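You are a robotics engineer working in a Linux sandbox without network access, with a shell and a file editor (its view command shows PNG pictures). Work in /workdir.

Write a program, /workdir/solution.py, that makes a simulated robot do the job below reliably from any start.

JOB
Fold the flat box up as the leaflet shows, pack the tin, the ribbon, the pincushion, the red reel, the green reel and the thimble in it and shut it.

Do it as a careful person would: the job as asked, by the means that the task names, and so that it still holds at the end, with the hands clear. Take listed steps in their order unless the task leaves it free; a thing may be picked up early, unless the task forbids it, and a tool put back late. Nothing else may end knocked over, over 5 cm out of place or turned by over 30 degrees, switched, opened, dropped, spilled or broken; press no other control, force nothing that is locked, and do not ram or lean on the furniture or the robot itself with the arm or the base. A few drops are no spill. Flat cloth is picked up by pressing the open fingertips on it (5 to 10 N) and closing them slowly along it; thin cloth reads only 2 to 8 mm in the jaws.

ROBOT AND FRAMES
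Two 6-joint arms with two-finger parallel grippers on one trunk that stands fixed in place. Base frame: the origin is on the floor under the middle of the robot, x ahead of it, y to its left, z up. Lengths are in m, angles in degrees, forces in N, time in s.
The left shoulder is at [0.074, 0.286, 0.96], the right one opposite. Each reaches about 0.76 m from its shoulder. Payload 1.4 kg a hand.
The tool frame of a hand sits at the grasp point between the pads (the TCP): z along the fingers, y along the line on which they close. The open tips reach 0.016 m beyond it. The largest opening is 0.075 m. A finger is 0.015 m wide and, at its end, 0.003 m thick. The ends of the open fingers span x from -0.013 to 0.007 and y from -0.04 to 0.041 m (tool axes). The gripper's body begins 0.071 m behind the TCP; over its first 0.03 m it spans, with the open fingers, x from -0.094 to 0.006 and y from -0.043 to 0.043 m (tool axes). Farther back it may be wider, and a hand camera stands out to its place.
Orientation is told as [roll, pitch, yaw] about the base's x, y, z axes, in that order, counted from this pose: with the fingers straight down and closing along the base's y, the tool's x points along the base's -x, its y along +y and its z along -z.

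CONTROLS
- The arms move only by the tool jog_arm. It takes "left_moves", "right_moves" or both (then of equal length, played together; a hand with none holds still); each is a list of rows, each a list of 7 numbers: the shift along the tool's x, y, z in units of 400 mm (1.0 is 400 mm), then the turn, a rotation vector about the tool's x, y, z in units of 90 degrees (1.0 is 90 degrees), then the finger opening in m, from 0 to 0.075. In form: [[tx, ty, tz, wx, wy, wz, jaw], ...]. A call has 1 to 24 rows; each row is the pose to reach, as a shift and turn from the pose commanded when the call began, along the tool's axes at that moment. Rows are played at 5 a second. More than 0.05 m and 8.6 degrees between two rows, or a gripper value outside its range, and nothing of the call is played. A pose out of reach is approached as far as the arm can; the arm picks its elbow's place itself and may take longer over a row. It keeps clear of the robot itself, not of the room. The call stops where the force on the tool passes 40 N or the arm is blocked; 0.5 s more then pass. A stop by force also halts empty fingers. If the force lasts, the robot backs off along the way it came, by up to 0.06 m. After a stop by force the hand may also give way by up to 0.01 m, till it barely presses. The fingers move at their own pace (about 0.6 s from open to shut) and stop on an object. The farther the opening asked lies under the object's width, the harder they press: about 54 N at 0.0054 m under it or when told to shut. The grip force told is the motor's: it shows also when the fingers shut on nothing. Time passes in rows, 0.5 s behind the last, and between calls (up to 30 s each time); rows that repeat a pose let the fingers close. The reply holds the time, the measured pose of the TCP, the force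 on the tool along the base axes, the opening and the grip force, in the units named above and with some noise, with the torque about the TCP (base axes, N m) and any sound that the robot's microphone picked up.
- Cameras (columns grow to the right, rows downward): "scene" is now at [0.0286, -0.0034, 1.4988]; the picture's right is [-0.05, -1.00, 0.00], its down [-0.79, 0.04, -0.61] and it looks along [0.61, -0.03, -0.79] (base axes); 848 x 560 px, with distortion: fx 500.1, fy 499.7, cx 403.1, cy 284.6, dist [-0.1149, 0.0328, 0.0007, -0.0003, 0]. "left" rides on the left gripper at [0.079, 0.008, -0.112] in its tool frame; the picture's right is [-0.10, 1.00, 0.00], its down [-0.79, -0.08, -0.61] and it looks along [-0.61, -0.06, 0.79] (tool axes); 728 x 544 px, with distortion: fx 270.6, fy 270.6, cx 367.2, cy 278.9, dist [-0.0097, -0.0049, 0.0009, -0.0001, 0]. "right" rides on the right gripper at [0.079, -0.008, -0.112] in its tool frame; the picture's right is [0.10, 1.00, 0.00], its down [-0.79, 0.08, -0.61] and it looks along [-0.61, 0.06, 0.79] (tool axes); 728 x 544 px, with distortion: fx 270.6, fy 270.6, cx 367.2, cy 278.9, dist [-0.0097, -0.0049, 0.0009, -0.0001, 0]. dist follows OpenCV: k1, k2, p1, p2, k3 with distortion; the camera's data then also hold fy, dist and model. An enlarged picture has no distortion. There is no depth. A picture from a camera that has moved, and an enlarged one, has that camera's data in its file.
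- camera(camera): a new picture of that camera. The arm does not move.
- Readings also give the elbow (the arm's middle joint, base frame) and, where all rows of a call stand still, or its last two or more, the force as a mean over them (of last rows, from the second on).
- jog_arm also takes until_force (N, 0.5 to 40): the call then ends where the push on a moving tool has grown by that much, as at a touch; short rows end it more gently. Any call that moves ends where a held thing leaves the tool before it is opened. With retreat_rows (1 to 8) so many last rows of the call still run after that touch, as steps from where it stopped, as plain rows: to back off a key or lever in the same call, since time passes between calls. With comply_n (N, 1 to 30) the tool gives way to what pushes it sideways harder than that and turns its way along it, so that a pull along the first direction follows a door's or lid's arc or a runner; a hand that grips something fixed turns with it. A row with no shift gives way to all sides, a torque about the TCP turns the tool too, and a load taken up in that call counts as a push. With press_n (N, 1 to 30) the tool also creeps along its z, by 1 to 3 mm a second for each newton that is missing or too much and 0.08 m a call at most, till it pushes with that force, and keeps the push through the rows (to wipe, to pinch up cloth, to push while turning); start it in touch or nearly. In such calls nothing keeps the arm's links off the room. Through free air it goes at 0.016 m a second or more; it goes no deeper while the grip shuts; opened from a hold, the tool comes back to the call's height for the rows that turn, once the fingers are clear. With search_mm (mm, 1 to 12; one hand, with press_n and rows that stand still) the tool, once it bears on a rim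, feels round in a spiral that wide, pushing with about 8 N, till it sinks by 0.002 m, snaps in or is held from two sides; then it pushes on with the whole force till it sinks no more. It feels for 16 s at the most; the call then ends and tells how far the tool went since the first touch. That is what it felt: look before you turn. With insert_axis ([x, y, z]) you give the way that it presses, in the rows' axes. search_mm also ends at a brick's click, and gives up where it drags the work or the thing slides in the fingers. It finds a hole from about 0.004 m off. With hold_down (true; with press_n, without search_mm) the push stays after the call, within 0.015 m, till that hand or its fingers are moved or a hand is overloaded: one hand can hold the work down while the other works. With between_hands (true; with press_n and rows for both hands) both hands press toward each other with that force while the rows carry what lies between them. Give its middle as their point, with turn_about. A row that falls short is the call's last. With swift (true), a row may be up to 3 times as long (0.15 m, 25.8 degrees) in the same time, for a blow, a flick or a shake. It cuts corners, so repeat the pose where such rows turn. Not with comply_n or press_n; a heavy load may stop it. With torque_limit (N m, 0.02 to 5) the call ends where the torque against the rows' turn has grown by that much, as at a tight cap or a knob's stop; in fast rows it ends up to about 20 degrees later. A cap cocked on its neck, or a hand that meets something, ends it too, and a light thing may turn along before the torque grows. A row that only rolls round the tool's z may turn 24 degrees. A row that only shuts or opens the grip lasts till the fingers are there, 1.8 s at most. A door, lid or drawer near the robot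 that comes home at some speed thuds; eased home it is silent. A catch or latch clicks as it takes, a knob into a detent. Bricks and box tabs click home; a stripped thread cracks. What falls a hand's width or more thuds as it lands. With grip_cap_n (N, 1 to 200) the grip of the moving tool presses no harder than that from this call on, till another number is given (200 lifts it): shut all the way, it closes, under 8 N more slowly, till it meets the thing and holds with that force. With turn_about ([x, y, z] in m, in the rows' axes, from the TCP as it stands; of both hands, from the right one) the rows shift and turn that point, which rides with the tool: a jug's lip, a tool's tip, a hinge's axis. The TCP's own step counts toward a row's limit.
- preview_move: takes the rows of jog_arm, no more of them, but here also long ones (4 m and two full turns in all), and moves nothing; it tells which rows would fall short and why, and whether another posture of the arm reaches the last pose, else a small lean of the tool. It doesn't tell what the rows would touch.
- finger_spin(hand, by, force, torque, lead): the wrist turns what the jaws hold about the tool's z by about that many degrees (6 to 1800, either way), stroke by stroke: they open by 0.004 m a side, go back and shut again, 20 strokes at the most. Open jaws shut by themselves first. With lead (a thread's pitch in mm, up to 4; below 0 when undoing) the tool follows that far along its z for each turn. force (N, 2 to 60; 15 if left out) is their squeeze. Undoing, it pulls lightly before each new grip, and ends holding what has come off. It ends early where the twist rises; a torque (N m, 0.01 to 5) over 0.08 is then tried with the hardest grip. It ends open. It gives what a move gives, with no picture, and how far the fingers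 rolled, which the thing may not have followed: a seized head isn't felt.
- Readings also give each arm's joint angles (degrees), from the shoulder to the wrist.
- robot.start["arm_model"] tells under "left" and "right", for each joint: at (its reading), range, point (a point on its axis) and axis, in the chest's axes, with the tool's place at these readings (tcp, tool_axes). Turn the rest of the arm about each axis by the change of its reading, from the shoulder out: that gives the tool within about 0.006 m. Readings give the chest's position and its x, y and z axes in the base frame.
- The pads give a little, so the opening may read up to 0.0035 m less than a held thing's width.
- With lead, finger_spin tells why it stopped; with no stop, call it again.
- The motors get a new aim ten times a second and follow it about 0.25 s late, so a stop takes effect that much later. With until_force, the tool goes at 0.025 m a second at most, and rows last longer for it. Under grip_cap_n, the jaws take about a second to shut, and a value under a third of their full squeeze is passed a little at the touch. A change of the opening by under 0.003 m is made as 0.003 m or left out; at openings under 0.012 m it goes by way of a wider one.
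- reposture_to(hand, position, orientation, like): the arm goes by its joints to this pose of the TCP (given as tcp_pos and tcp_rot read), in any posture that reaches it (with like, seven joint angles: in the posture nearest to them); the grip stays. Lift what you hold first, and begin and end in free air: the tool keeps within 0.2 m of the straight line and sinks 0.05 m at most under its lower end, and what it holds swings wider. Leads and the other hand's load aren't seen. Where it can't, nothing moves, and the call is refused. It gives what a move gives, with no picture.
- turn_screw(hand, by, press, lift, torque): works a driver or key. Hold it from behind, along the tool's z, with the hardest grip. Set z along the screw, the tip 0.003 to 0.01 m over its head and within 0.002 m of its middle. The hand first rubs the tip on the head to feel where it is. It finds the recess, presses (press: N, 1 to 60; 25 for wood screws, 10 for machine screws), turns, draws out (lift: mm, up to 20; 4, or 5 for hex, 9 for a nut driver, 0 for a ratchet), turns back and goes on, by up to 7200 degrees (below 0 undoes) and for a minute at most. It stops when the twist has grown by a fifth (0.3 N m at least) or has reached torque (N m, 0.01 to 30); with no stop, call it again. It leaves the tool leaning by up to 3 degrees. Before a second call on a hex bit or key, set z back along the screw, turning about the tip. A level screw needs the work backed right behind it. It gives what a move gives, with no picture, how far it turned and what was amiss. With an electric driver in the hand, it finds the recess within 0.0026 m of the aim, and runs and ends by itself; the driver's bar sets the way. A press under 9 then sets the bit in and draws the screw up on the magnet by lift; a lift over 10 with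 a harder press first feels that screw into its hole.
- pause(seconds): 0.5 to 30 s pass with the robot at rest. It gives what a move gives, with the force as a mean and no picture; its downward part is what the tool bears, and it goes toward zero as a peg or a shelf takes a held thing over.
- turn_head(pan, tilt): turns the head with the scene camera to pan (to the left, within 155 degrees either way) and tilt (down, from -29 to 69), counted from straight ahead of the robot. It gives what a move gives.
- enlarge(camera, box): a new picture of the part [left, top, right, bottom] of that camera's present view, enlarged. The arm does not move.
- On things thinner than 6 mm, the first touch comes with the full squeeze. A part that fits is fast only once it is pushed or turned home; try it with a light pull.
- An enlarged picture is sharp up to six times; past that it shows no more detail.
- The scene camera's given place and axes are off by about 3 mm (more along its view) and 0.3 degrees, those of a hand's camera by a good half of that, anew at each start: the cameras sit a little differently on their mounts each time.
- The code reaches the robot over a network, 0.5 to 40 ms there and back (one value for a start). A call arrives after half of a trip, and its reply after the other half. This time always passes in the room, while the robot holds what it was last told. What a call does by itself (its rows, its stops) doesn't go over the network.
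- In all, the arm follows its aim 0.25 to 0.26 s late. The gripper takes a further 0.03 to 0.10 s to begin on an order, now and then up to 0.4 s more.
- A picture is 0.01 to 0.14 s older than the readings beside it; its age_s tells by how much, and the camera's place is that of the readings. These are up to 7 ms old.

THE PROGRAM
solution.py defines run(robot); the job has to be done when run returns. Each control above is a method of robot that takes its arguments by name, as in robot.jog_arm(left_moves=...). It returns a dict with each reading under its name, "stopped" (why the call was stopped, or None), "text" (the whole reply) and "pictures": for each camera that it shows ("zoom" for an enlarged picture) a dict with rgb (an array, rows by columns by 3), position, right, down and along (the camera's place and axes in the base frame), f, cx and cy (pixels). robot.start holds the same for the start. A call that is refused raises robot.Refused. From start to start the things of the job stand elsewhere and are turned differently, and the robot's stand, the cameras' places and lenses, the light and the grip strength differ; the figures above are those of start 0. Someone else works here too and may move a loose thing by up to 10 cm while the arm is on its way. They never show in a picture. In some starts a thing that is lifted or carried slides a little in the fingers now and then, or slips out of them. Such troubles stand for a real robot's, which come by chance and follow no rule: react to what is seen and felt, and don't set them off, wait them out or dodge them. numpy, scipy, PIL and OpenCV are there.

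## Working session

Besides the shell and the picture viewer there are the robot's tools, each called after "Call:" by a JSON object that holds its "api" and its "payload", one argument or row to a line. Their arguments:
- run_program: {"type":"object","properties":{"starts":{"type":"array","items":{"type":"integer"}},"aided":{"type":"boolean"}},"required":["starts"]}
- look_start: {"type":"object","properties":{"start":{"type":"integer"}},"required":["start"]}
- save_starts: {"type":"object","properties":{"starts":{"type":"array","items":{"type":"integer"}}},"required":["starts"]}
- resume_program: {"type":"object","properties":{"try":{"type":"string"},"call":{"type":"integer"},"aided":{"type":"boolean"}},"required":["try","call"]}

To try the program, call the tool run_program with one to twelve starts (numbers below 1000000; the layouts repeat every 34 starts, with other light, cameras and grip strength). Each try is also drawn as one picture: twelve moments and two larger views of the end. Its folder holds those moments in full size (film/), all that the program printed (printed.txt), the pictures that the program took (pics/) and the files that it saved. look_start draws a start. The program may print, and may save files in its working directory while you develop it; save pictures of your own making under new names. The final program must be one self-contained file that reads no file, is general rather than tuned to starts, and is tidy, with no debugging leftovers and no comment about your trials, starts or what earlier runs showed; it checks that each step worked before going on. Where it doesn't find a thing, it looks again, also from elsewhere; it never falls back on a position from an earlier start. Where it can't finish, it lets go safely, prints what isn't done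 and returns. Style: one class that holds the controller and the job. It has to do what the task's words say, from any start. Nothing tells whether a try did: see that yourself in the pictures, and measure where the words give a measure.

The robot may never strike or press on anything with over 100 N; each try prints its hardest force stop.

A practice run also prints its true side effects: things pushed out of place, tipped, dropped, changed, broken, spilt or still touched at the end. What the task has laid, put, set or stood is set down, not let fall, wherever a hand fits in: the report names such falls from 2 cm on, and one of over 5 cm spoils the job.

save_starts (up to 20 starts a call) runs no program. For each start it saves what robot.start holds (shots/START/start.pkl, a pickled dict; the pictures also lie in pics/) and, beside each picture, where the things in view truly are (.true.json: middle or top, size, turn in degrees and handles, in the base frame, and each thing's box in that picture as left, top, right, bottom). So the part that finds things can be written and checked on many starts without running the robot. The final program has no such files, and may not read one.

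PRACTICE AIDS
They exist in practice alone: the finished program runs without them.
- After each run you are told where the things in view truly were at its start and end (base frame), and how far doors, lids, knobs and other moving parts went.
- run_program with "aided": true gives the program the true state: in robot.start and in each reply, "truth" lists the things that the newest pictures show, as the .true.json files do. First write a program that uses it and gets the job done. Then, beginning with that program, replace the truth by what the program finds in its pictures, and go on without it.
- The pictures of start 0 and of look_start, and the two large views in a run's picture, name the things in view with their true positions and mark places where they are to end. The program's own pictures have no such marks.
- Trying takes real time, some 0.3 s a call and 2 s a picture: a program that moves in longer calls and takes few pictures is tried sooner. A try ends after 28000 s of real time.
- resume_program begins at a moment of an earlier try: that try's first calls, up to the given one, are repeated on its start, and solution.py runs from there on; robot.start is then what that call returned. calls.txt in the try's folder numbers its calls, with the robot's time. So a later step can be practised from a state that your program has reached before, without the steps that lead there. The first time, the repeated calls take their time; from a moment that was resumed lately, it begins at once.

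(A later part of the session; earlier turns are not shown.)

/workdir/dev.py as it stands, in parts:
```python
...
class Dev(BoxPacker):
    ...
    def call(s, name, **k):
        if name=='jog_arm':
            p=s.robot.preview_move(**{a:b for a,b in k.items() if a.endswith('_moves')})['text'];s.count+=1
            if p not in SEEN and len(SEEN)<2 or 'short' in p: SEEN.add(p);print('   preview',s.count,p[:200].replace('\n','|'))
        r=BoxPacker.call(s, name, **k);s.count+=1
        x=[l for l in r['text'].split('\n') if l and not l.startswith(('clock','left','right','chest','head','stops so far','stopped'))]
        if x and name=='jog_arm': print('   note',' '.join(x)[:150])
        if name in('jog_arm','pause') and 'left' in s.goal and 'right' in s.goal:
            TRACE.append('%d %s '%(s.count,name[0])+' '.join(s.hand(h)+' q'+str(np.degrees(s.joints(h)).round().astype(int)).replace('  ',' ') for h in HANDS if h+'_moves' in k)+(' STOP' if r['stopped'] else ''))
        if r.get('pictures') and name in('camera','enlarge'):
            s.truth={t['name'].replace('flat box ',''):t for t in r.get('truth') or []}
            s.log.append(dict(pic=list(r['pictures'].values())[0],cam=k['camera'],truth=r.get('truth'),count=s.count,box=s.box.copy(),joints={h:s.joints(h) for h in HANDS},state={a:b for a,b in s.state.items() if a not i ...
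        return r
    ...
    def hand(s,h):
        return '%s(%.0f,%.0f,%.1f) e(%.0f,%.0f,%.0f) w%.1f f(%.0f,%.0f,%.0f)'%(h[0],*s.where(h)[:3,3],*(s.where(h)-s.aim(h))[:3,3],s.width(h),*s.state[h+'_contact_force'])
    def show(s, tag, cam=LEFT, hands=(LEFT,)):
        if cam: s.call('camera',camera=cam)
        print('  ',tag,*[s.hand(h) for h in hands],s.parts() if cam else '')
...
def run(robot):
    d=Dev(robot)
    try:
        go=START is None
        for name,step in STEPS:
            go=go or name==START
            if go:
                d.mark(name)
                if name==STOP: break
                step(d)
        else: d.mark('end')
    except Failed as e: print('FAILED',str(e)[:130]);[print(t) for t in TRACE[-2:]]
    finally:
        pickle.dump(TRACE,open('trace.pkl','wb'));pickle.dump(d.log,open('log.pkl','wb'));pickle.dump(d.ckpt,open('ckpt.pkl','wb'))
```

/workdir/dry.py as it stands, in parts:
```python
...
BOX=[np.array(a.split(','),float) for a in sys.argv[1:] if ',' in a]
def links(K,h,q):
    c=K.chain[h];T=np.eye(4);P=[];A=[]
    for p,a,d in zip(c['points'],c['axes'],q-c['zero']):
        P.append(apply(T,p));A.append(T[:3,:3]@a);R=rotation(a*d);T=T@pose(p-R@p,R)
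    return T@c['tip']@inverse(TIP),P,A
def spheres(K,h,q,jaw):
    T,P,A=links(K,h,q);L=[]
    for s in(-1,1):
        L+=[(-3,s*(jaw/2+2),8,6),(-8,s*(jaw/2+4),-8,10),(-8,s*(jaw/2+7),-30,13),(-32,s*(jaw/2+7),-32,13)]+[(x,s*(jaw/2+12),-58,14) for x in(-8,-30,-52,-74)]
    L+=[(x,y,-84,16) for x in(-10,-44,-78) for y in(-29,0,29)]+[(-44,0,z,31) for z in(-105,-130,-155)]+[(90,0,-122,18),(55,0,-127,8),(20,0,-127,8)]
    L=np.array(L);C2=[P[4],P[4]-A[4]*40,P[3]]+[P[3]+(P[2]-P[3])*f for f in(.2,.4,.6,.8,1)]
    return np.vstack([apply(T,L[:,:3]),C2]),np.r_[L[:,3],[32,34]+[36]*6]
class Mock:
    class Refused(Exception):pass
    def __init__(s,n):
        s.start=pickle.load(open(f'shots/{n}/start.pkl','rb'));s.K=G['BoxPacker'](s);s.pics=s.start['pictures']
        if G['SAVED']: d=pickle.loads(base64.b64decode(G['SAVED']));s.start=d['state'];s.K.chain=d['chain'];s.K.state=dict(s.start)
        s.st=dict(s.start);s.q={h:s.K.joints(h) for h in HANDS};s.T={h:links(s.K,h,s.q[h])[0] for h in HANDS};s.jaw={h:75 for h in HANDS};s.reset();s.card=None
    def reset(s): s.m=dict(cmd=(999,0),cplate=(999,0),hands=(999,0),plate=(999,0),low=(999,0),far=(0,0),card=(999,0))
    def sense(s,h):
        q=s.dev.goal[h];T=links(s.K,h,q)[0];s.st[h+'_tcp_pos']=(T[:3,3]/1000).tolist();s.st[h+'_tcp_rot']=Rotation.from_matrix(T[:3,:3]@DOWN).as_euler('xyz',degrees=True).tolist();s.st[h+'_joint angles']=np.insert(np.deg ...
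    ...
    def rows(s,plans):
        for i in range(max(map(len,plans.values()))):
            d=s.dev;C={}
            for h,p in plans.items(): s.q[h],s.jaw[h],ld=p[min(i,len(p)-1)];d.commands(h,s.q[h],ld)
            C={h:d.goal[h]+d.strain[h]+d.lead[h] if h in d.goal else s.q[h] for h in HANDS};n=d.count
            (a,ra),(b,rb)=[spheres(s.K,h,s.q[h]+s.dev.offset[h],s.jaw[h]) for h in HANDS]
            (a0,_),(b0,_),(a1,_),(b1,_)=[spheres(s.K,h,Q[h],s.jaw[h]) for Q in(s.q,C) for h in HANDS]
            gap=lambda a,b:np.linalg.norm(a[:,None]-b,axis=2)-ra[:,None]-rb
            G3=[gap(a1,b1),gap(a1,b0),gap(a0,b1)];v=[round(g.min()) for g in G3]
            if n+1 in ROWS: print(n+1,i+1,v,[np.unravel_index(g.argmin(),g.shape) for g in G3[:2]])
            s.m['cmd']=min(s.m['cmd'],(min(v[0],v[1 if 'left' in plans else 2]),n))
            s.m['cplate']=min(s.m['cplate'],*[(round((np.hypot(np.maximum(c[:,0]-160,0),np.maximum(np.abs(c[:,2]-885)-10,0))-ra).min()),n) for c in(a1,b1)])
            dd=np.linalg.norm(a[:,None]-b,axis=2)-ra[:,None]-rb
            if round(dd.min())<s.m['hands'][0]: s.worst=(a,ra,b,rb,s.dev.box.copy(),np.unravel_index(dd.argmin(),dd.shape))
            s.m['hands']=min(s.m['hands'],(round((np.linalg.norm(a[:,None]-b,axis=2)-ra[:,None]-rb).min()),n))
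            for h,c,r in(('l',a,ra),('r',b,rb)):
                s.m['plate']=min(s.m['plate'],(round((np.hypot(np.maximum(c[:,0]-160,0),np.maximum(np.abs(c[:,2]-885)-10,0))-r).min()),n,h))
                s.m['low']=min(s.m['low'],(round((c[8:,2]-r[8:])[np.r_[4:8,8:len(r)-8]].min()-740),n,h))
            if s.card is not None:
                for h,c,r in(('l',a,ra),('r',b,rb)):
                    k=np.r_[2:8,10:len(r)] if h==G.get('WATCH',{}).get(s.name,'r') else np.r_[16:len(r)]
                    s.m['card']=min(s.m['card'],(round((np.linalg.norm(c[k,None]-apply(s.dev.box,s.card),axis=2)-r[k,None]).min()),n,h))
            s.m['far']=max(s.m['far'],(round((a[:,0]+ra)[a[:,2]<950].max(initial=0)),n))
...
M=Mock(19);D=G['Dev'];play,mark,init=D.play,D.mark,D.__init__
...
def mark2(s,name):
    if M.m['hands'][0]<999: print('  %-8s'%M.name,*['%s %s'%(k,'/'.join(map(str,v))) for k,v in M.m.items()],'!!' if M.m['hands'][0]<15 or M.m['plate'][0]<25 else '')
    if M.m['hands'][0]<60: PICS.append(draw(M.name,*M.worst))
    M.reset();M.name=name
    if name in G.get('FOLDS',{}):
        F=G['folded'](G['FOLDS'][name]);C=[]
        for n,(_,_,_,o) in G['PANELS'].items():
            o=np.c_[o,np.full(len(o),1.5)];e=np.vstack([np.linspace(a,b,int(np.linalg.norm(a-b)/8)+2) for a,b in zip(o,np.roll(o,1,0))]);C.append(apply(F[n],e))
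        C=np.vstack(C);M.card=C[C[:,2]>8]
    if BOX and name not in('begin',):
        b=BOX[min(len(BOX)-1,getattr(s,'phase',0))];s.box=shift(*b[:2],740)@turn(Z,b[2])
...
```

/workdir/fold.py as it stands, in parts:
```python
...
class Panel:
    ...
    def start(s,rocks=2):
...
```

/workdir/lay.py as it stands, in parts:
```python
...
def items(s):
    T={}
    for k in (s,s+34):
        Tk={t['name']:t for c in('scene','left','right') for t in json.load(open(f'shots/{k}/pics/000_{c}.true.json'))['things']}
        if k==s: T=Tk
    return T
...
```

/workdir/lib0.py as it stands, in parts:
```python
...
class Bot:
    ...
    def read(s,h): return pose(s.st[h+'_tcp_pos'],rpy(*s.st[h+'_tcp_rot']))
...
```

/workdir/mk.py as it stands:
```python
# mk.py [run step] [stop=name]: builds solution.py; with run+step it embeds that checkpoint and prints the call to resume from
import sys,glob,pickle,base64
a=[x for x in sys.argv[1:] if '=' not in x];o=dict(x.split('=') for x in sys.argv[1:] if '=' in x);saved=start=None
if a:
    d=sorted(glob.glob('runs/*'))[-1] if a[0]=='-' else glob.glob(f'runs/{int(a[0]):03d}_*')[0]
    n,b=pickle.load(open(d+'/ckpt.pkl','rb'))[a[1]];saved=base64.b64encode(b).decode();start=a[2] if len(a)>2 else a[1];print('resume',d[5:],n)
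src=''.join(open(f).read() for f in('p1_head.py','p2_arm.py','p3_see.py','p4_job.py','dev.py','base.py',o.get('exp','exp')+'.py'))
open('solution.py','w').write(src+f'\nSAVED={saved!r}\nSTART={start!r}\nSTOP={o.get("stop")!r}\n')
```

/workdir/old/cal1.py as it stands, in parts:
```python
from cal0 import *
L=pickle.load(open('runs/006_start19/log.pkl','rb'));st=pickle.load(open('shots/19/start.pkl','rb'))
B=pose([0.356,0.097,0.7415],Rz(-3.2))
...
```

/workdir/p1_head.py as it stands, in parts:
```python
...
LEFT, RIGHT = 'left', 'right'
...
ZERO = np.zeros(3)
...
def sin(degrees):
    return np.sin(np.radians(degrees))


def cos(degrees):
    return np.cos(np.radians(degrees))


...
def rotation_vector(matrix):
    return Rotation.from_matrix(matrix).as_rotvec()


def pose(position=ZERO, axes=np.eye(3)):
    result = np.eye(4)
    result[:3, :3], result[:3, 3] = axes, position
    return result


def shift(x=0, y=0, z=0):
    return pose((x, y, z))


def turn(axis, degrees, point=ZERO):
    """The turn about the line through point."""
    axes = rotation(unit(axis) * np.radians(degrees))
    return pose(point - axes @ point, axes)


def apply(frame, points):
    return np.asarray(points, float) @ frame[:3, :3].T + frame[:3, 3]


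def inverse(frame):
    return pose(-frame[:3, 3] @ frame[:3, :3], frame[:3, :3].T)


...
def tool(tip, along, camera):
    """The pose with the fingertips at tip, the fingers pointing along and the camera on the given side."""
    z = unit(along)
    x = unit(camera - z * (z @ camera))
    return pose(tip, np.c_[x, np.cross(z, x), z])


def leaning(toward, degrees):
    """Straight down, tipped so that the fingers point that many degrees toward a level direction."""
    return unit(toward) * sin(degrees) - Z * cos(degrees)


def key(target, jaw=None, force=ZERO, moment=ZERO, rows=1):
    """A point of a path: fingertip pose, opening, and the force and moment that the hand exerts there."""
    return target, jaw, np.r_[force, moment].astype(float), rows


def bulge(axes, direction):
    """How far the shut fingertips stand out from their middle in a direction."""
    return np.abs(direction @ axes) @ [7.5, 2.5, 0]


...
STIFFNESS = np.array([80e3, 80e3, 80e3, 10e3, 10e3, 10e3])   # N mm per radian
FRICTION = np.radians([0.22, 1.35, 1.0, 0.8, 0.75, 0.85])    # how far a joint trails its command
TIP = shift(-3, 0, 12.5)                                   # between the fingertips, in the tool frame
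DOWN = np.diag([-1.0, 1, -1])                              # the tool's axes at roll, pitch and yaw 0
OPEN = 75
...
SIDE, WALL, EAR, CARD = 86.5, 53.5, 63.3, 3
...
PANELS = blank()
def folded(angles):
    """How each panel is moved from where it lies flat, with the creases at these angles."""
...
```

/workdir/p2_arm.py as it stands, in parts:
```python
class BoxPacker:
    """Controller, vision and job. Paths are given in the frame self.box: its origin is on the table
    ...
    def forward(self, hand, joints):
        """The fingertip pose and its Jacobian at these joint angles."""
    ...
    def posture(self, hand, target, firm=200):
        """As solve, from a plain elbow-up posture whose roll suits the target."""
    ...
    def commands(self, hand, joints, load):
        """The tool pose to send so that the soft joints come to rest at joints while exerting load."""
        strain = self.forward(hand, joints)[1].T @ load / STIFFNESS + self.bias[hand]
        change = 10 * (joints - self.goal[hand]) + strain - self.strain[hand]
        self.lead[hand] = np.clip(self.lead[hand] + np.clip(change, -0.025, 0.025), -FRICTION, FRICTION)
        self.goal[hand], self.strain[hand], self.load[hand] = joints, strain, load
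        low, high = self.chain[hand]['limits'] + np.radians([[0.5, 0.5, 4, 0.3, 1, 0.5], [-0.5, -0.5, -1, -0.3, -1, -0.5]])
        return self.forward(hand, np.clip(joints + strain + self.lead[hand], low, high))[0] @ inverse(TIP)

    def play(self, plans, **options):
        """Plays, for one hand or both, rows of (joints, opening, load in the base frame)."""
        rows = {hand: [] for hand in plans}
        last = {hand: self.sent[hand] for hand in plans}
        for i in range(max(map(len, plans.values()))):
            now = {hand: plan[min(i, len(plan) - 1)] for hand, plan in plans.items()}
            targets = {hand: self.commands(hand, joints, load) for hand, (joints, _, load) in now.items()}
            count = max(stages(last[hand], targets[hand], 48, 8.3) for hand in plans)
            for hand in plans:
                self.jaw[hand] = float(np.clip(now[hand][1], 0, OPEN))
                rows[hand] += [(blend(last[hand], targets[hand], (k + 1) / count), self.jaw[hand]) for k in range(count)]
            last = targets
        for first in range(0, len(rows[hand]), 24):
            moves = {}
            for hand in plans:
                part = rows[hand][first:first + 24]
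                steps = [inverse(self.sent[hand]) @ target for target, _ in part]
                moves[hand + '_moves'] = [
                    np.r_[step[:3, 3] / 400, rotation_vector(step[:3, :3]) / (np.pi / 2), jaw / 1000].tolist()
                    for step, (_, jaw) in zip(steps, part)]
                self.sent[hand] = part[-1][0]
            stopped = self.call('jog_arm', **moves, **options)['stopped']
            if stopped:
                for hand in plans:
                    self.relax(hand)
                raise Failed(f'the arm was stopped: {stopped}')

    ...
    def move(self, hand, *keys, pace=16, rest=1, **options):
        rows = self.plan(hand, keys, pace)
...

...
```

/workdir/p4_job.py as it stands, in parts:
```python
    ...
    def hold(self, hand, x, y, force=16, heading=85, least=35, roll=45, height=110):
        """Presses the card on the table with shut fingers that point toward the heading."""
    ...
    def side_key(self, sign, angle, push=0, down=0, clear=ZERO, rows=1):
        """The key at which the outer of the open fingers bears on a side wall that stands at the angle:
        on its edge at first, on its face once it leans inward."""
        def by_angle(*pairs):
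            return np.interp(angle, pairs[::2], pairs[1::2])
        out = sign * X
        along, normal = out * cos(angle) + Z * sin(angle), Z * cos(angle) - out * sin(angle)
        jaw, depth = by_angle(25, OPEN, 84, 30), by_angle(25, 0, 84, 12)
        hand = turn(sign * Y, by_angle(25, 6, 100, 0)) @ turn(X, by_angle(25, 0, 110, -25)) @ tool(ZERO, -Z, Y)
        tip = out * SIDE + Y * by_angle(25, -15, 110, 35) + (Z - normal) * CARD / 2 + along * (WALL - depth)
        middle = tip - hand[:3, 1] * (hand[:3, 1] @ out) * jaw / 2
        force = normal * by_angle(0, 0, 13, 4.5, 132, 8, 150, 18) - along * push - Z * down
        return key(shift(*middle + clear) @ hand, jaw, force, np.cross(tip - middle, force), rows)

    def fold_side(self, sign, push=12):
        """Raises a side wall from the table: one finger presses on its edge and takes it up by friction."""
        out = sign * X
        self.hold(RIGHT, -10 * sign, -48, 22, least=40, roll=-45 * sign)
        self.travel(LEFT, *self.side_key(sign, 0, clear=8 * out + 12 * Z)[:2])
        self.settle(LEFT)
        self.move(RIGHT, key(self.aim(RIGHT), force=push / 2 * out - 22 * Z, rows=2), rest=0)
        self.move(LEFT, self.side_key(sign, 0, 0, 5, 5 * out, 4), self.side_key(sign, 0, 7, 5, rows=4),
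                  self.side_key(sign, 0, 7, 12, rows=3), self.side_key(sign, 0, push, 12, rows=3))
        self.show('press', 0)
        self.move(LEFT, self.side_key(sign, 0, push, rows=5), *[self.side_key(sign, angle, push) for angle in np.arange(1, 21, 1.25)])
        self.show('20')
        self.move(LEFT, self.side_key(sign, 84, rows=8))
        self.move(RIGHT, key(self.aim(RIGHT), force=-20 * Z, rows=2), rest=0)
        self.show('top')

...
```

```bash
cd /workdir && python3 dry.py @66 @68 @70 @78 @84 @112 @114 @130| cut -c1-150 | grep "^[0-9]" | awk '{k=$1; a[k]=a[k]" "$3$4$5; last[k]=$0} END{for(k in a) print k, a[k], "|", last[k]}' | sort -n
```

```text
66  [57,22,63] [46,22,51] | 66 2 [46, 22, 51] [(7, 32), (36, 32)]
68  [44,18,50] [43,15,50] [42,11,49] [41,8,49] [31,13,48] [21,17,46] [12,14,45] [3,4,44] [2,0,44] [4,-8,44] [8,-8,44] [2,-17,44] [-2,-17,44] [-4,-14,44] [-4,-14,44] | 68 15 [-4, -14, 44] [(22, 32), (6, 10)]
70  [-11,-16,44] [-13,-23,44] [-13,-21,44] [-9,-12,44] [-5,-15,44] [-4,-16,44] [-4,-16,44] [-3,-17,44] [-2,-18,44] [-2,-18,44] [-1,-18,43] [-1,-18,43] [0,-19,43] [-1,-19,43] [-1,-20,43] [-2,-20,43] [-3,-20,42] [-2,-19,42] [-2,-19,42] [-2,-19,42] [-2,-18,42] [-2,-18,42] | 70 22 [-2, -18, 42] [(7, 32), (6, 16)]
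78  [65,21,87] [66,20,88] [67,20,89] [67,20,89] | 78 4 [67, 20, 89] [(7, 32), (7, 19)]
84  [63,13,81] [62,6,79] [62,6,78] [62,6,78] | 84 4 [62, 6, 78] [(7, 32), (7, 7)]
112  [46,32,42] [39,32,37] | 112 2 [39, 32, 37] [(15, 31), (14, 18)]
114  [38,34,35] [36,36,33] [34,37,31] [31,37,29] [16,15,28] [12,2,28] [9,-9,27] [3,-18,26] [3,-15,26] [3,-12,26] [3,-9,26] [-2,-17,26] [0,-15,26] [6,-24,26] [6,-24,26] | 114 15 [6, -24, 26] [(23, 33), (13, 25)]
130  [59,8,70] [59,6,68] [57,4,67] [57,4,67] | 130 4 [57, 4, 67] [(15, 32), (15, 15)]
```

```bash
cd /workdir && cat > k1.py <<'E'
import pickle,numpy as np,itertools
np.set_printoptions(legacy='1.25',precision=1,suppress=True,linewidth=200)
exec(''.join(open(f).read() for f in('p1_head.py','p2_arm.py','p3_see.py','p4_job.py')))
class Rb: start=pickle.load(open('shots/19/start.pkl','rb'))
K=BoxPacker(Rb);_s=open('dry.py').read();exec(_s[_s.index('def links'):_s.index('class Mock')])
def both(h,k):
    T,jaw,ld,_=k;q,miss=K.posture(h,K.box@T);ld=(ld.reshape(2,3)@K.box[:3,:3].T).ravel()
    c=q+K.forward(h,q)[1].T@ld/STIFFNESS;(a,r),(b,_)=spheres(K,h,q,jaw),spheres(K,h,c,jaw);return a,b,r,miss
def gap(a,b,r): return (np.linalg.norm(a[:,None]-b,axis=2)-r[:,None]-r).min()
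def card(ang,zmin=8):
    F=folded(ang);C=[]
    for n,(_,_,_,o) in PANELS.items():
        o=np.c_[o,np.full(len(o),1.5)];C.append(apply(F[n],np.vstack([np.linspace(a,b,int(np.linalg.norm(a-b)/8)+2) for a,b in zip(o,np.roll(o,1,0))])))
    C=np.vstack(C);return apply(K.box,C[C[:,2]>zmin])
def off(a,r,C): return (np.linalg.norm(a[:,None]-C,axis=2)-r[:,None]).min()
def plate(c,r): return (np.hypot(np.maximum(c[:,0]-160,0),np.maximum(np.abs(c[:,2]-885)-10,0))-r).min()
def holdkey(x,y,lean,roll,heading,F):
    t=X*cos(heading)+Y*sin(heading);ax=(tool(ZERO,leaning(t,lean),-t)@turn(Z,roll))[:3,:3];return key(pose((x,y,CARD+bulge(ax,Z)),ax),0,F)
E
cat > tmp/t1.py <<'E'
exec(open('k1.py').read())
K.box=shift(400,180,740)
def Lk(sg,ang,H,y,tilt,jaw=50,lean=7):
    out=sg*X;al,n=out*cos(ang)+Z*sin(ang),Z*cos(ang)-out*sin(ang);hand=turn(sg*Y,lean)@turn(X,-tilt)@tool(ZERO,-Z,Y)
    tip=out*SIDE+Y*y+al*WALL;mid=tip-hand[:3,1]*(hand[:3,1]@out)*jaw/2;f=n*min(ang/3,4.5)-al*H
    return both(LEFT,key(shift(*mid)@hand,jaw,f,np.cross(tip-mid,f)))
for sg,first in((1,1),(-1,0),(-1,1),(1,0)):
    w,o=('far side','near side')[::sg];C=np.vstack([card({w:a,o:0 if first else 90}) for a in(60,90,120,150)]);res=[]
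    L={(y,t):[Lk(sg,a,13,y,t) for a in(0,20)] for y in(-15,5) for t in(0,12)}
    for x,lean,roll,hd in itertools.product((-45,-25,-10,10,25,45),(40,48),(-80,-50,-25,25,50,80),(70,85,100)):
        a,b,r,miss=both(RIGHT,holdkey(x,-45,lean,roll,hd,6*sg*X-22*Z))
        if miss>.5 or off(a,r,C)<6 or plate(b,r)<40 or (a[-9,2]-18-740)<33: continue
        for (y,t),ls in L.items():
            cc=min(gap(l[1],b,r) for l in ls);cm=min(gap(l[1],a,r) for l in ls);res.append((round(min(cc-15,cm)),round(cc),round(cm),x,lean,roll,hd,y,t,round(off(a,r,C))))
    print(sg,first)
    for k in L: print('  ',[r for r in sorted(res,reverse=True) if r[7:9]==k][:2],max(l[3] for l in L[k])>.5)
E
python3 tmp/t1.py
```

```text
1 1
   [(46, 70, 46, -45, 40, -80, 70, -15, 0, 78), (40, 73, 40, -45, 48, -80, 85, -15, 0, 50)] False
   [(42, 86, 42, -45, 48, -80, 85, -15, 12, 50), (42, 78, 42, -45, 48, -50, 70, -15, 12, 80)] False
   [(48, 78, 48, -45, 40, -80, 70, 5, 0, 78), (47, 79, 47, -45, 48, -50, 70, 5, 0, 80)] False
   [(57, 89, 57, -45, 48, -50, 70, 5, 12, 80), (56, 100, 56, -45, 48, -80, 85, 5, 12, 50)] False
-1 0
   [(16, 31, 19, 25, 48, 50, 100, -15, 0, 6), (14, 29, 18, 45, 48, 25, 85, -15, 0, 12)] False
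   [(25, 50, 25, 25, 48, 50, 100, -15, 12, 6), (21, 52, 21, 45, 48, 25, 85, -15, 12, 12)] False
   [(27, 46, 27, 25, 48, 50, 100, 5, 0, 6), (24, 48, 24, 45, 48, 25, 85, 5, 0, 12)] False
   [(34, 81, 34, 25, 48, 50, 85, 5, 12, 13), (34, 68, 34, 25, 48, 50, 100, 5, 12, 6)] False
-1 1
   [(40, 57, 40, 45, 48, 80, 100, -15, 0, 59), (28, 47, 28, 25, 48, 80, 100, -15, 0, 51)] False
   [(42, 76, 42, 45, 48, 80, 100, -15, 12, 59), (38, 60, 38, 45, 48, 50, 100, -15, 12, 75)] False
   [(52, 72, 52, 45, 48, 80, 100, 5, 0, 59), (41, 56, 41, 45, 40, 80, 100, 5, 0, 62)] False
   [(53, 94, 53, 45, 48, 80, 100, 5, 12, 59), (50, 99, 50, 45, 48, 80, 85, 5, 12, 35)] False
1 0
   [(8, 40, 8, -10, 48, -50, 70, -15, 0, 7), (8, 37, 8, -25, 48, -50, 85, -15, 0, 8)] False
   [(20, 52, 20, -10, 48, -50, 70, -15, 12, 7), (20, 51, 20, -25, 48, -50, 85, -15, 12, 8)] False
   [(20, 53, 20, -10, 48, -50, 70, 5, 0, 7), (20, 53, 20, -25, 48, -50, 85, 5, 0, 8)] False
   [(34, 67, 34, -25, 48, -50, 85, 5, 12, 8), (33, 83, 33, -45, 48, 80, 70, 5, 12, 9)] False
```

```bash
cd /workdir && python3 - <<'E'
s=open('p4_job.py').read()
s=s.replace("by_angle(25, OPEN, 84, 30)","by_angle(25, 50, 84, 30)").replace("by_angle(25, 6, 100, 0)","by_angle(25, 7, 100, 0)").replace("by_angle(25, -15, 110, 35)","by_angle(25, -8 * sign, 110, 30)")
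s=s.replace("self.hold(RIGHT, -10 * sign, -48, 22, least=40, roll=-45 * sign)","""if sign > 0:
            self.hold(RIGHT, -30, -45, 22, heading=78, least=46, roll=-80)
        else:
            self.hold(RIGHT, 22, -45, 22, heading=92, least=48, roll=50)""")
open('p4_job.py','w').write(s)
s=open('p2_arm.py').read()
s=s.replace("""            stopped = self.call('jog_arm', **moves, **options)['stopped']
""","""            preview = self.call('preview_move', **moves)['text']
            stopped = preview if 'fall short' in preview else self.call('jog_arm', **moves, **options)['stopped']
""")
open('p2_arm.py','w').write(s)
s=open('dev.py').read()
a=s.index("        if name=='jog_arm':\n            p=");b=s.index("        r=BoxPacker.call")
s=s[:a]+s[b:]
s=s.replace("str(e)[:130]","str(e)[:170]")
open('dev.py','w').write(s)
s=open('dry.py').read()
s=s.replace("s.m['cmd']=min(s.m['cmd'],(min(v[0],v[1 if 'left' in plans else 2]),n))","s.m['cmd']=min(s.m['cmd'],(v[0],n));s.m['slip']=min(s.m['slip'],(v[1 if 'left' in plans else 2],n))").replace("s.m=dict(cmd=(999,0),","s.m=dict(cmd=(999,0),slip=(999,0),")
s=s.replace("'!!' if M.m['hands'][0]<15 or M.m['plate'][0]<25","'!!' if M.m['hands'][0]<15 or M.m['cmd'][0]<22 or M.m['cplate'][0]<30").replace("for k,v in M.m.items()]","for k,v in M.m.items() if v[0]<999 and k!='plate']")
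open('dry.py','w').write(s)
E
python3 mk.py 29 far stop=ears && python3 dry.py
```

```text
resume 029_start19 55
  far      cmd 60/69 slip 6/69 cplate 31/61 hands 71/71 low 33/61/r far 611/67 
  far2     cmd 90/87 slip 18/87 cplate 36/79 hands 74/87 low 33/79/r far 536/95 
  near     cmd 48/115 slip -3/115 cplate 49/109 hands 69/120 low 33/99/r far 454/109 
  near2    cmd 80/133 slip 15/133 cplate 101/139 hands 62/133 low 36/125/r far 454/141 
```

Call:
{"api": "resume_program", "payload": {
  "try": "029_start19",
  "call": 55,
  "aided": true
}}

```text
start 19: the program ran to its end; ended at 106 s after 15 calls; force stops 0; side effects: kit box is still touched; picture: runs/037_start19/film.png
truly, at the start (base frame, m): flat box middle [0.356, 0.097, 0.741], turned -3.0 degrees; tin middle [0.455, -0.147, 0.75], turned -59.0 degrees; flat box inside top [0.356, 0.099, 0.743], turned -3.0 degrees; ribbon middle [0.536, -0.123, 0.75], turned -149.0 degrees; pincushion middle [0.611, -0.041, 0.754], turned -13.0 degrees; red reel middle [0.578, -0.215, 0.755], turned -128.0 degrees; green reel middle [0.695, -0.074, 0.755], turned -25.0 degrees; thimble middle [0.322, -0.168, 0.751], turned -140.0 degrees; flat box left side middle [0.243, 0.103, 0.741], turned to -0.0 degrees (shut 90.0, open 0.0); flat box back wall middle [0.361, 0.19, 0.741], turned to -0.0 degrees (shut 90.0, open 0.0); flat box left back ear middle [0.249, 0.196, 0.741], turned to 0.0 degrees (shut 90.0, open 0.0); flat box front wall middle [0.351, 0.004, 0.741], turned to -0.0 degrees (shut 90.0, open 0.0); flat box left front ear middle [0.238, 0.011, 0.741], turned to -0.0 degrees (shut 90.0, open 0.0); flat box wall top middle [0.349, -0.026, 0.741], turned to -0.0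 degrees (shut 90.0, open 0.0); flat box right side middle [0.469, 0.091, 0.741], turned to -0.0 degrees (shut 90.0, open 0.0); flat box inner wall middle [0.347, -0.055, 0.741], turned to -0.0 degrees (shut 90.0, open 0.0)
truly, at the end (base frame, m): flat box middle [0.401, 0.206, 0.741], turned -4.0 degrees; flat box inside top [0.401, 0.208, 0.743], turned -4.0 degrees; ribbon middle [0.536, -0.123, 0.75], turned -149.0 degrees; pincushion middle [0.611, -0.041, 0.754], turned -13.0 degrees; red reel middle [0.578, -0.215, 0.755], turned -128.0 degrees; green reel middle [0.695, -0.074, 0.755], turned -25.0 degrees; flat box front wall middle [0.394, 0.113, 0.742], turned to 0.0 degrees (shut 90.0, open 0.0); flat box wall top middle [0.392, 0.083, 0.742], turned to -0.0 degrees (shut 90.0, open 0.0); flat box left front ear middle [0.282, 0.121, 0.742], turned to 0.0 degrees (shut 90.0, open 0.0); flat box left side middle [0.288, 0.213, 0.742], turned to 0.0 degrees (shut 90.0, open 0.0); flat box inner wall middle [0.39, 0.054, 0.742], turned to -0.0 degrees (shut 90.0, open 0.0); flat box lid middle [0.413, 0.387, 0.742], turned to -0.0 degrees (shut 90.0, open 0.0); flat box right front ear middle [0.507, 0.106, 0.742], turned to 0.0 degrees (shut 90.0, open 0.0); flat box back wall middle [0.407, 0.299, 0.742], turned to 0.0 degrees (shut 90.0, open 0.0); flat box right side middle [0.513, 0.198, 0.742], turned to 0.0 degrees (shut 90.0, open 0.0); flat box lid flap middle [0.418, 0.47, 0.742], turned to 0.0 degrees (shut 90.0, open 0.0)
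truly, parts that move: flat box left side turns from 90 (shut) to 0 (open) degrees: -0 at the start, -0 to -0 on the way, 0 at the end; flat box back wall turns from 90 (shut) to 0 (open) degrees: -0 at the start, -0 to -0 on the way, 0 at the end; flat box left back ear turns from 90 (shut) to 0 (open) degrees: 0 at the start, 0 to 0 on the way, 0 at the end; flat box front wall turns from 90 (shut) to 0 (open) degrees: -0 at the start, -0 to -0 on the way, 0 at the end; flat box left front ear turns from 90 (shut) to 0 (open) degrees: -0 at the start, -0 to -0 on the way, 0 at the end; flat box wall top turns from 90 (shut) to 0 (open) degrees: -0 at the start, -0 to -0 on the way, -0 at the end; flat box right side turns from 90 (shut) to 0 (open) degrees: -0 at the start, -0 to -0 on the way, 0 at the end; flat box inner wall turns from 90 (shut) to 0 (open) degrees: -0 at the start, -0 to -0 on the way, -0 at the end
# far 55 t88
   restate r(-34,-45,10.6) e(0,-0,-0) w0.0 f(0,-3,3)
FAILED the arm was stopped: stopped in row 12 (right hand): the arm was blocked; the commanded pose is now the measured one
67 j r(-28,-43,21.9) e(2,2,2) w0.0 f(1,0,2) q[ 59 47 106 -23 78 -95]
69 j r(-34,-45,10.6) e(-4,-0,5) w0.0 f(0,-3,3) q[ 59 48 107 -25 78 -94] STOP
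```

```bash
cd /workdir && cat > tmp/t1.py <<'E'
exec(open('k1.py').read())
K.box=shift(399,205,740)@turn(Z,-4)
def offs(k,h=RIGHT):
    T,jaw,ld,_=k;q,miss=K.posture(h,K.box@T);ld=(ld.reshape(2,3)@K.box[:3,:3].T).ravel();st=K.forward(h,q)[1].T@ld/STIFFNESS;c=q+st+np.sign(st)*FRICTION
    D=inverse(K.forward(h,q)[0])@K.forward(h,c)[0];return np.linalg.norm(D[:3,3]).round(),np.degrees(np.linalg.norm(rotation_vector(D[:3,:3]))).round(),np.degrees(c-q)
print('ok',offs(holdkey(-10,-48,40,-45,85,6*X-22*Z)));print('ok',offs(holdkey(10,-48,40,45,85,-6*X-22*Z)))
for N in(14,17,20,22):print(N,offs(holdkey(-30,-45,46,-80,78,-N*Z)))
for N in(18,22):print(N,offs(holdkey(22,-45,48,50,92,-N*Z)),offs(holdkey(22,-45,40,50,92,-N*Z)))
E
python3 tmp/t1.py
```

```text
ok (196.0, 31.0, array([-2.3,  9.4,  5.4, 14.3,  8. ,  2.1]))
ok (218.0, 35.0, array([ 2.3, 10.6,  7. , 18.2,  3.7, -2.3]))
14 (169.0, 27.0, array([ 0. ,  6.7,  4.3, 15.4, -0.8,  3.2]))
17 (198.0, 32.0, array([ 0. ,  7.9,  5. , 18.5, -0.9,  3.7]))
20 (226.0, 38.0, array([ 0. ,  9. ,  5.8, 21.7, -0.9,  4.2]))
22 (245.0, 41.0, array([ 0. ,  9.8,  6.2, 23.8, -0.9,  4.5]))
18 (168.0, 25.0, array([ 0. ,  8.5,  5.1, 11.3,  9.4, -3.3])) (160.0, 24.0, array([ 0. ,  8.5,  5. ,  9.4,  8.6, -2.9]))
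22 (199.0, 30.0, array([ 0. , 10.1,  6. , 13.6, 11.3, -3.8])) (188.0, 28.0, array([ 0. , 10.1,  5.9, 11.3, 10.4, -3.4]))
```

```bash
cd /workdir && python3 - <<'E'
s=open('p2_arm.py').read()
s=s.replace("""        change = 10 *""","""        strain *= min(1, MOST_STRAIN / max(np.abs(strain).max(), 1e-9))
        change = 10 *""")
open('p2_arm.py','w').write(s)
s=open('p1_head.py').read()
s=s.replace("TIP = shift","MOST_STRAIN = np.radians(16.5)                             # a joint that trails more counts as blocked\nTIP = shift")
open('p1_head.py','w').write(s)
s=open('p4_job.py').read()
s=s.replace("22, heading=78, least=46, roll=-80","21, heading=88, least=40, roll=-70").replace("heading=92, least=48","heading=92, least=45")
open('p4_job.py','w').write(s)
E
python3 mk.py 29 far stop=ears && python3 dry.py
```

```text
resume 029_start19 55
  far      cmd 33/69 slip 4/69 cplate 64/61 hands 54/71 low 40/61/r far 611/67 
  far2     cmd 64/85 slip 14/87 cplate 67/79 hands 60/87 low 40/79/r far 536/95 
  near     cmd 33/117 slip -6/115 cplate 49/109 hands 66/120 low 40/99/r far 454/109 
  near2    cmd 73/133 slip 11/133 cplate 101/139 hands 57/133 low 43/125/r far 454/141 
```

Call:
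{"api": "resume_program", "payload": {
  "try": "029_start19",
  "call": 55,
  "aided": true
}}

```text
start 19: the program ran to its end; ended at 191 s after 104 calls; force stops 0; side effects: kit box is still touched; picture: runs/038_start19/film.png
truly, at the start (base frame, m): flat box middle [0.356, 0.097, 0.741], turned -3.0 degrees; tin middle [0.455, -0.147, 0.75], turned -59.0 degrees; flat box inside top [0.356, 0.099, 0.743], turned -3.0 degrees; ribbon middle [0.536, -0.123, 0.75], turned -149.0 degrees; pincushion middle [0.611, -0.041, 0.754], turned -13.0 degrees; red reel middle [0.578, -0.215, 0.755], turned -128.0 degrees; green reel middle [0.695, -0.074, 0.755], turned -25.0 degrees; thimble middle [0.322, -0.168, 0.751], turned -140.0 degrees; flat box left side middle [0.243, 0.103, 0.741], turned to -0.0 degrees (shut 90.0, open 0.0); flat box back wall middle [0.361, 0.19, 0.741], turned to -0.0 degrees (shut 90.0, open 0.0); flat box left back ear middle [0.249, 0.196, 0.741], turned to 0.0 degrees (shut 90.0, open 0.0); flat box front wall middle [0.351, 0.004, 0.741], turned to -0.0 degrees (shut 90.0, open 0.0); flat box left front ear middle [0.238, 0.011, 0.741], turned to -0.0 degrees (shut 90.0, open 0.0); flat box wall top middle [0.349, -0.026, 0.741], turned to -0.0 degrees (shut 90.0, open 0.0); flat box right side middle [0.469, 0.091, 0.741], turned to -0.0 degrees (shut 90.0, open 0.0); flat box inner wall middle [0.347, -0.055, 0.741], turned to -0.0 degrees (shut 90.0, open 0.0)
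truly, at the end (base frame, m): flat box middle [0.405, 0.203, 0.741], turned -6.0 degrees; flat box inside top [0.406, 0.205, 0.743], turned -6.0 degrees; pincushion middle [0.611, -0.041, 0.754], turned -13.0 degrees; green reel middle [0.695, -0.074, 0.755], turned -25.0 degrees; thimble middle [0.322, -0.168, 0.751], turned -140.0 degrees; flat box front wall middle [0.396, 0.111, 0.742], turned to 0.1 degrees (shut 90.0, open 0.0); flat box wall top middle [0.393, 0.081, 0.742], turned to -0.0 degrees (shut 90.0, open 0.0); flat box inner wall middle [0.39, 0.052, 0.742], turned to -0.0 degrees (shut 90.0, open 0.0); flat box right front ear middle [0.509, 0.1, 0.743], turned to 0.0 degrees (shut 90.0, open 0.0); flat box right side middle [0.518, 0.192, 0.743], turned to 2.9 degrees (shut 90.0, open 0.0); flat box left front ear middle [0.284, 0.123, 0.744], turned to 0.0 degrees (shut 90.0, open 0.0); flat box left side middle [0.293, 0.215, 0.744], turned to 4.9 degrees (shut 90.0, open 0.0); flat box lid middle [0.424, 0.384, 0.742], turned to -0.0 degrees (shut 90.0, open 0.0); flat box back wall middle [0.415, 0.296, 0.742], turned to 0.0 degrees (shut 90.0, open 0.0); flat box lid flap middle [0.432, 0.467, 0.742], turned to 0.0 degrees (shut 90.0, open 0.0); flat box left lid wing middle [0.323, 0.397, 0.742], turned to 0.0 degrees (shut 90.0, open 0.0)
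truly, parts that move: flat box left side turns from 90 (shut) to 0 (open) degrees: -0 at the start, -0 to 22.6 on the way, 4.9 at the end; flat box back wall turns from 90 (shut) to 0 (open) degrees: -0 at the start, -0 to -0 on the way, 0 at the end; flat box left back ear turns from 90 (shut) to 0 (open) degrees: 0 at the start, 0 to 0 on the way, 0 at the end; flat box front wall turns from 90 (shut) to 0 (open) degrees: -0 at the start, -0 to 0.1 on the way, 0.1 at the end; flat box left front ear turns from 90 (shut) to 0 (open) degrees: -0 at the start, -0 to -0 on the way, 0 at the end; flat box wall top turns from 90 (shut) to 0 (open) degrees: -0 at the start, -0 to -0 on the way, -0 at the end; flat box right side turns from 90 (shut) to 0 (open) degrees: -0 at the start, -0 to 14.9 on the way, 2.9 at the end; flat box inner wall turns from 90 (shut) to 0 (open) degrees: -0 at the start, -0 to -0 on the way, -0 at the end
# far 55 t88
   press l(107,-10,-1.3) e(-8,-2,-4) w50.9 f(13,-0,16) 
   20 l(108,-8,16.9) e(-4,-0,-4) w51.2 f(18,-2,-2) rs=15 box(0,0,1 y0 t0)
   top l(19,18,36.1) e(-59,-0,-7) w29.8 f(5,-2,-2) rs=3 box(-1,1,1 y1 t0)
# far2 83 t121
   over l(5,36,10.2) e(-31,6,-13) w29.8 f(-0,1,2) rs=3 box(-1,1,1 y1 t0)
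   up  box(-1,1,1 y1 t0)
# near 102 t138
   press l(-112,6,4.9) e(3,-2,2) w50.9 f(-14,2,11) 
   20 l(-102,9,26.8) e(11,1,6) w50.9 f(-13,0,-4) ls=23 rs=3 box(5,-3,1 y-2 t0)
   top l(-14,16,65.6) e(64,-7,23) w29.8 f(-4,-0,0) rs=3 ls=5 box(7,-3,1 y-3 t0)
# near2 140 t174
   over l(-28,35,18.2) e(9,5,-5) w29.8 f(-4,-0,2) ls=5 rs=3 box(6,-4,1 y-3 t0)
   up rs=3 ls=5 box(6,-4,1 y-3 t0)
# ears 159 t191
```

```bash
cd /workdir && python3 - <<'E'
s=open('p4_job.py').read()
s=s.replace("by_angle(25, 50, 84, 30), by_angle(25, 0, 84, 12)","by_angle(84, 50, 120, 30), by_angle(24, 0, 45, 11, 84, 20, 115, 12)")
s=s.replace("by_angle(25, 7, 100, 0)) @ turn(X, by_angle(25, 0, 110, -25))","by_angle(60, 7, 100, 0)) @ turn(X, by_angle(60, 0, 120, -25))").replace("by_angle(25, -8 * sign, 110, 30)","by_angle(60, -8 * sign, 120, 30)")
s=s.replace(" + (Z - normal) * CARD / 2 + along * (WALL - depth)"," + (Z - normal) * CARD / 2 + along * WALL - depth * (Z if angle < 90 else along)")
s=s.replace("- along * push - Z * down","- out * push - Z * down").replace("by_angle(0, 0, 13, 4.5, 132, 8, 150, 18)","by_angle(0, 0, 10, 3.5, 30, 2, 84, 5, 132, 8, 150, 18)")
s=s.replace("        self.move(LEFT, self.side_key(sign, 84, rows=8))\n","""        self.move(LEFT, *[self.side_key(sign, angle, push) for angle in range(22, 37, 2)], rest=2)
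        self.show('36')
        self.move(LEFT, *[self.side_key(sign, angle, push * (84 - angle) / 48) for angle in range(42, 85, 6)])
""").replace("def fold_side(self, sign, push=12):","def fold_side(self, sign):").replace("        out = sign * X\n        if sign > 0:","        out, push = sign * X, 11 + sign\n        if sign > 0:")
open('p4_job.py','w').write(s)
E
python3 mk.py 29 far && python3 dry.py
```

```text
resume 029_start19 55
  far      cmd 33/69 slip 4/69 cplate 64/61 hands 45/77 low 40/61/r far 611/67 
  far2     cmd 58/82 slip 14/90 cplate 67/82 hands 47/82 low 40/82/r far 535/98 
  near     cmd 40/120 slip -1/123 cplate 49/112 hands 45/126 low 40/102/r far 462/112 
  near2    cmd 64/131 slip 2/131 cplate 101/145 hands 47/145 low 43/131/r far 462/147 
  ears     cmd 4/182 slip -23/182 cplate 37/153 hands -15/182 low 39/157/r far 561/174 !!
  ears2    cmd 77/230 slip 37/230 cplate 42/199 hands 62/230 low 39/197/r far 464/239 
  fin      cmd 237/247 slip 237/247 cplate 97/247 hands 263/247 low 39/245/r far 454/249 
```

```bash
cd /workdir && python3 mk.py 29 far stop=ears
```

```text
resume 029_start19 55
```

Call:
{"api": "resume_program", "payload": {
  "try": "029_start19",
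  "call": 55,
  "aided": true
}}

```text
start 19: the program ran to its end; ended at 197 s after 110 calls; force stops 0; side effects: kit box is still touched; picture: runs/039_start19/film.png
truly, at the start (base frame, m): flat box middle [0.356, 0.097, 0.741], turned -3.0 degrees; tin middle [0.455, -0.147, 0.75], turned -59.0 degrees; flat box inside top [0.356, 0.099, 0.743], turned -3.0 degrees; ribbon middle [0.536, -0.123, 0.75], turned -149.0 degrees; pincushion middle [0.611, -0.041, 0.754], turned -13.0 degrees; red reel middle [0.578, -0.215, 0.755], turned -128.0 degrees; green reel middle [0.695, -0.074, 0.755], turned -25.0 degrees; thimble middle [0.322, -0.168, 0.751], turned -140.0 degrees; flat box left side middle [0.243, 0.103, 0.741], turned to -0.0 degrees (shut 90.0, open 0.0); flat box back wall middle [0.361, 0.19, 0.741], turned to -0.0 degrees (shut 90.0, open 0.0); flat box left back ear middle [0.249, 0.196, 0.741], turned to 0.0 degrees (shut 90.0, open 0.0); flat box front wall middle [0.351, 0.004, 0.741], turned to -0.0 degrees (shut 90.0, open 0.0); flat box left front ear middle [0.238, 0.011, 0.741], turned to -0.0 degrees (shut 90.0, open 0.0); flat box wall top middle [0.349, -0.026, 0.741], turned to -0.0 degrees (shut 90.0, open 0.0); flat box right side middle [0.469, 0.091, 0.741], turned to -0.0 degrees (shut 90.0, open 0.0); flat box inner wall middle [0.347, -0.055, 0.741], turned to -0.0 degrees (shut 90.0, open 0.0)
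truly, at the end (base frame, m): flat box middle [0.402, 0.206, 0.741], turned -4.0 degrees; flat box inside top [0.402, 0.208, 0.743], turned -4.0 degrees; green reel middle [0.695, -0.074, 0.755], turned -25.0 degrees; thimble middle [0.322, -0.168, 0.751], turned -140.0 degrees; flat box front wall middle [0.395, 0.113, 0.742], turned to 0.0 degrees (shut 90.0, open 0.0); flat box wall top middle [0.393, 0.083, 0.742], turned to -0.0 degrees (shut 90.0, open 0.0); flat box right side middle [0.487, 0.2, 0.768], turned to 92.1 degrees (shut 90.0, open 0.0); flat box right front ear middle [0.499, 0.112, 0.769], turned to -39.2 degrees (shut 90.0, open 0.0); flat box inner wall middle [0.39, 0.054, 0.742], turned to -0.0 degrees (shut 90.0, open 0.0); flat box left front ear middle [0.292, 0.121, 0.762], turned to 0.0 degrees (shut 90.0, open 0.0); flat box left side middle [0.299, 0.214, 0.762], turned to 51.4 degrees (shut 90.0, open 0.0); flat box back wall middle [0.409, 0.299, 0.741], turned to 0.0 degrees (shut 90.0, open 0.0); flat box lid middle [0.415, 0.387, 0.741], turned to -0.0 degrees (shut 90.0, open 0.0); flat box lid flap middle [0.422, 0.47, 0.742], turned to 0.0 degrees (shut 90.0, open 0.0); flat box right back ear middle [0.512, 0.284, 0.769], turned to -39.2 degrees (shut 90.0, open 0.0); flat box left lid wing middle [0.314, 0.397, 0.742], turned to 0.0 degrees (shut 90.0, open 0.0)
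truly, parts that move: flat box left side turns from 90 (shut) to 0 (open) degrees: -0 at the start, -0 to 51.6 on the way, 51.4 at the end; flat box back wall turns from 90 (shut) to 0 (open) degrees: -0 at the start, -0 to -0 on the way, 0 at the end; flat box left back ear turns from 90 (shut) to 0 (open) degrees: 0 at the start, 0 to 0 on the way, 0 at the end; flat box front wall turns from 90 (shut) to 0 (open) degrees: -0 at the start, -0 to -0 on the way, 0 at the end; flat box left front ear turns from 90 (shut) to 0 (open) degrees: -0 at the start, -0 to -0 on the way, 0 at the end; flat box wall top turns from 90 (shut) to 0 (open) degrees: -0 at the start, -0 to -0 on the way, -0 at the end; flat box right side turns from 90 (shut) to 0 (open) degrees: -0 at the start, -0 to 160.2 on the way, 92.1 at the end; flat box inner wall turns from 90 (shut) to 0 (open) degrees: -0 at the start, -0 to -0 on the way, -0 at the end
# far 55 t88
   press l(107,-11,-1.1) e(-8,-3,-4) w50.9 f(6,1,14) 
   20 l(108,-10,20.8) e(-4,-2,-0) w50.9 f(14,-3,-2) rs=19 box(0,0,1 y0 t0)
   36 l(99,-10,37.7) e(-7,-2,9) w50.6 f(14,-2,2) rs=40 box(0,0,1 y0 t0)
   top l(38,5,39.7) e(-31,-3,4) w49.9 f(4,-1,1) rs=128 box(0,0,1 y0 t0)
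# far2 90 t126
   over l(25,32,16.6) e(-11,2,-7) w30.4 f(5,-3,15) rbe=-76 rs=160 rfe=-76 box(0,0,1 y0 t0)
   up rs=92 rfe=-39 box(0,0,1 y0 t0)
# near 109 t143
   press l(-112,5,5.0) e(3,-3,2) w50.9 f(-13,0,9) 
   20 l(-104,6,30.6) e(8,-2,9) w50.9 f(-11,2,-3) ls=28 rs=92 rfe=-39 box(2,0,1 y0 t0)
   36 l(-96,6,41.5) e(10,-2,13) w50.9 f(-15,2,4) ls=42 rs=92 rfe=-39 box(2,0,1 y0 t0)
   top l(-23,13,56.2) e(45,-4,20) w50.2 f(-3,-0,1) rs=92 ls=51 rfe=-39 box(2,0,1 y0 t0)
# near2 146 t180
   over l(-26,34,18.7) e(10,4,-5) w30.1 f(-4,-0,2) ls=51 rs=92 rfe=-39 box(2,0,1 y0 t0)
   up rs=92 rfe=-39 ls=51 box(2,0,1 y0 t0)
# ears 165 t197
```

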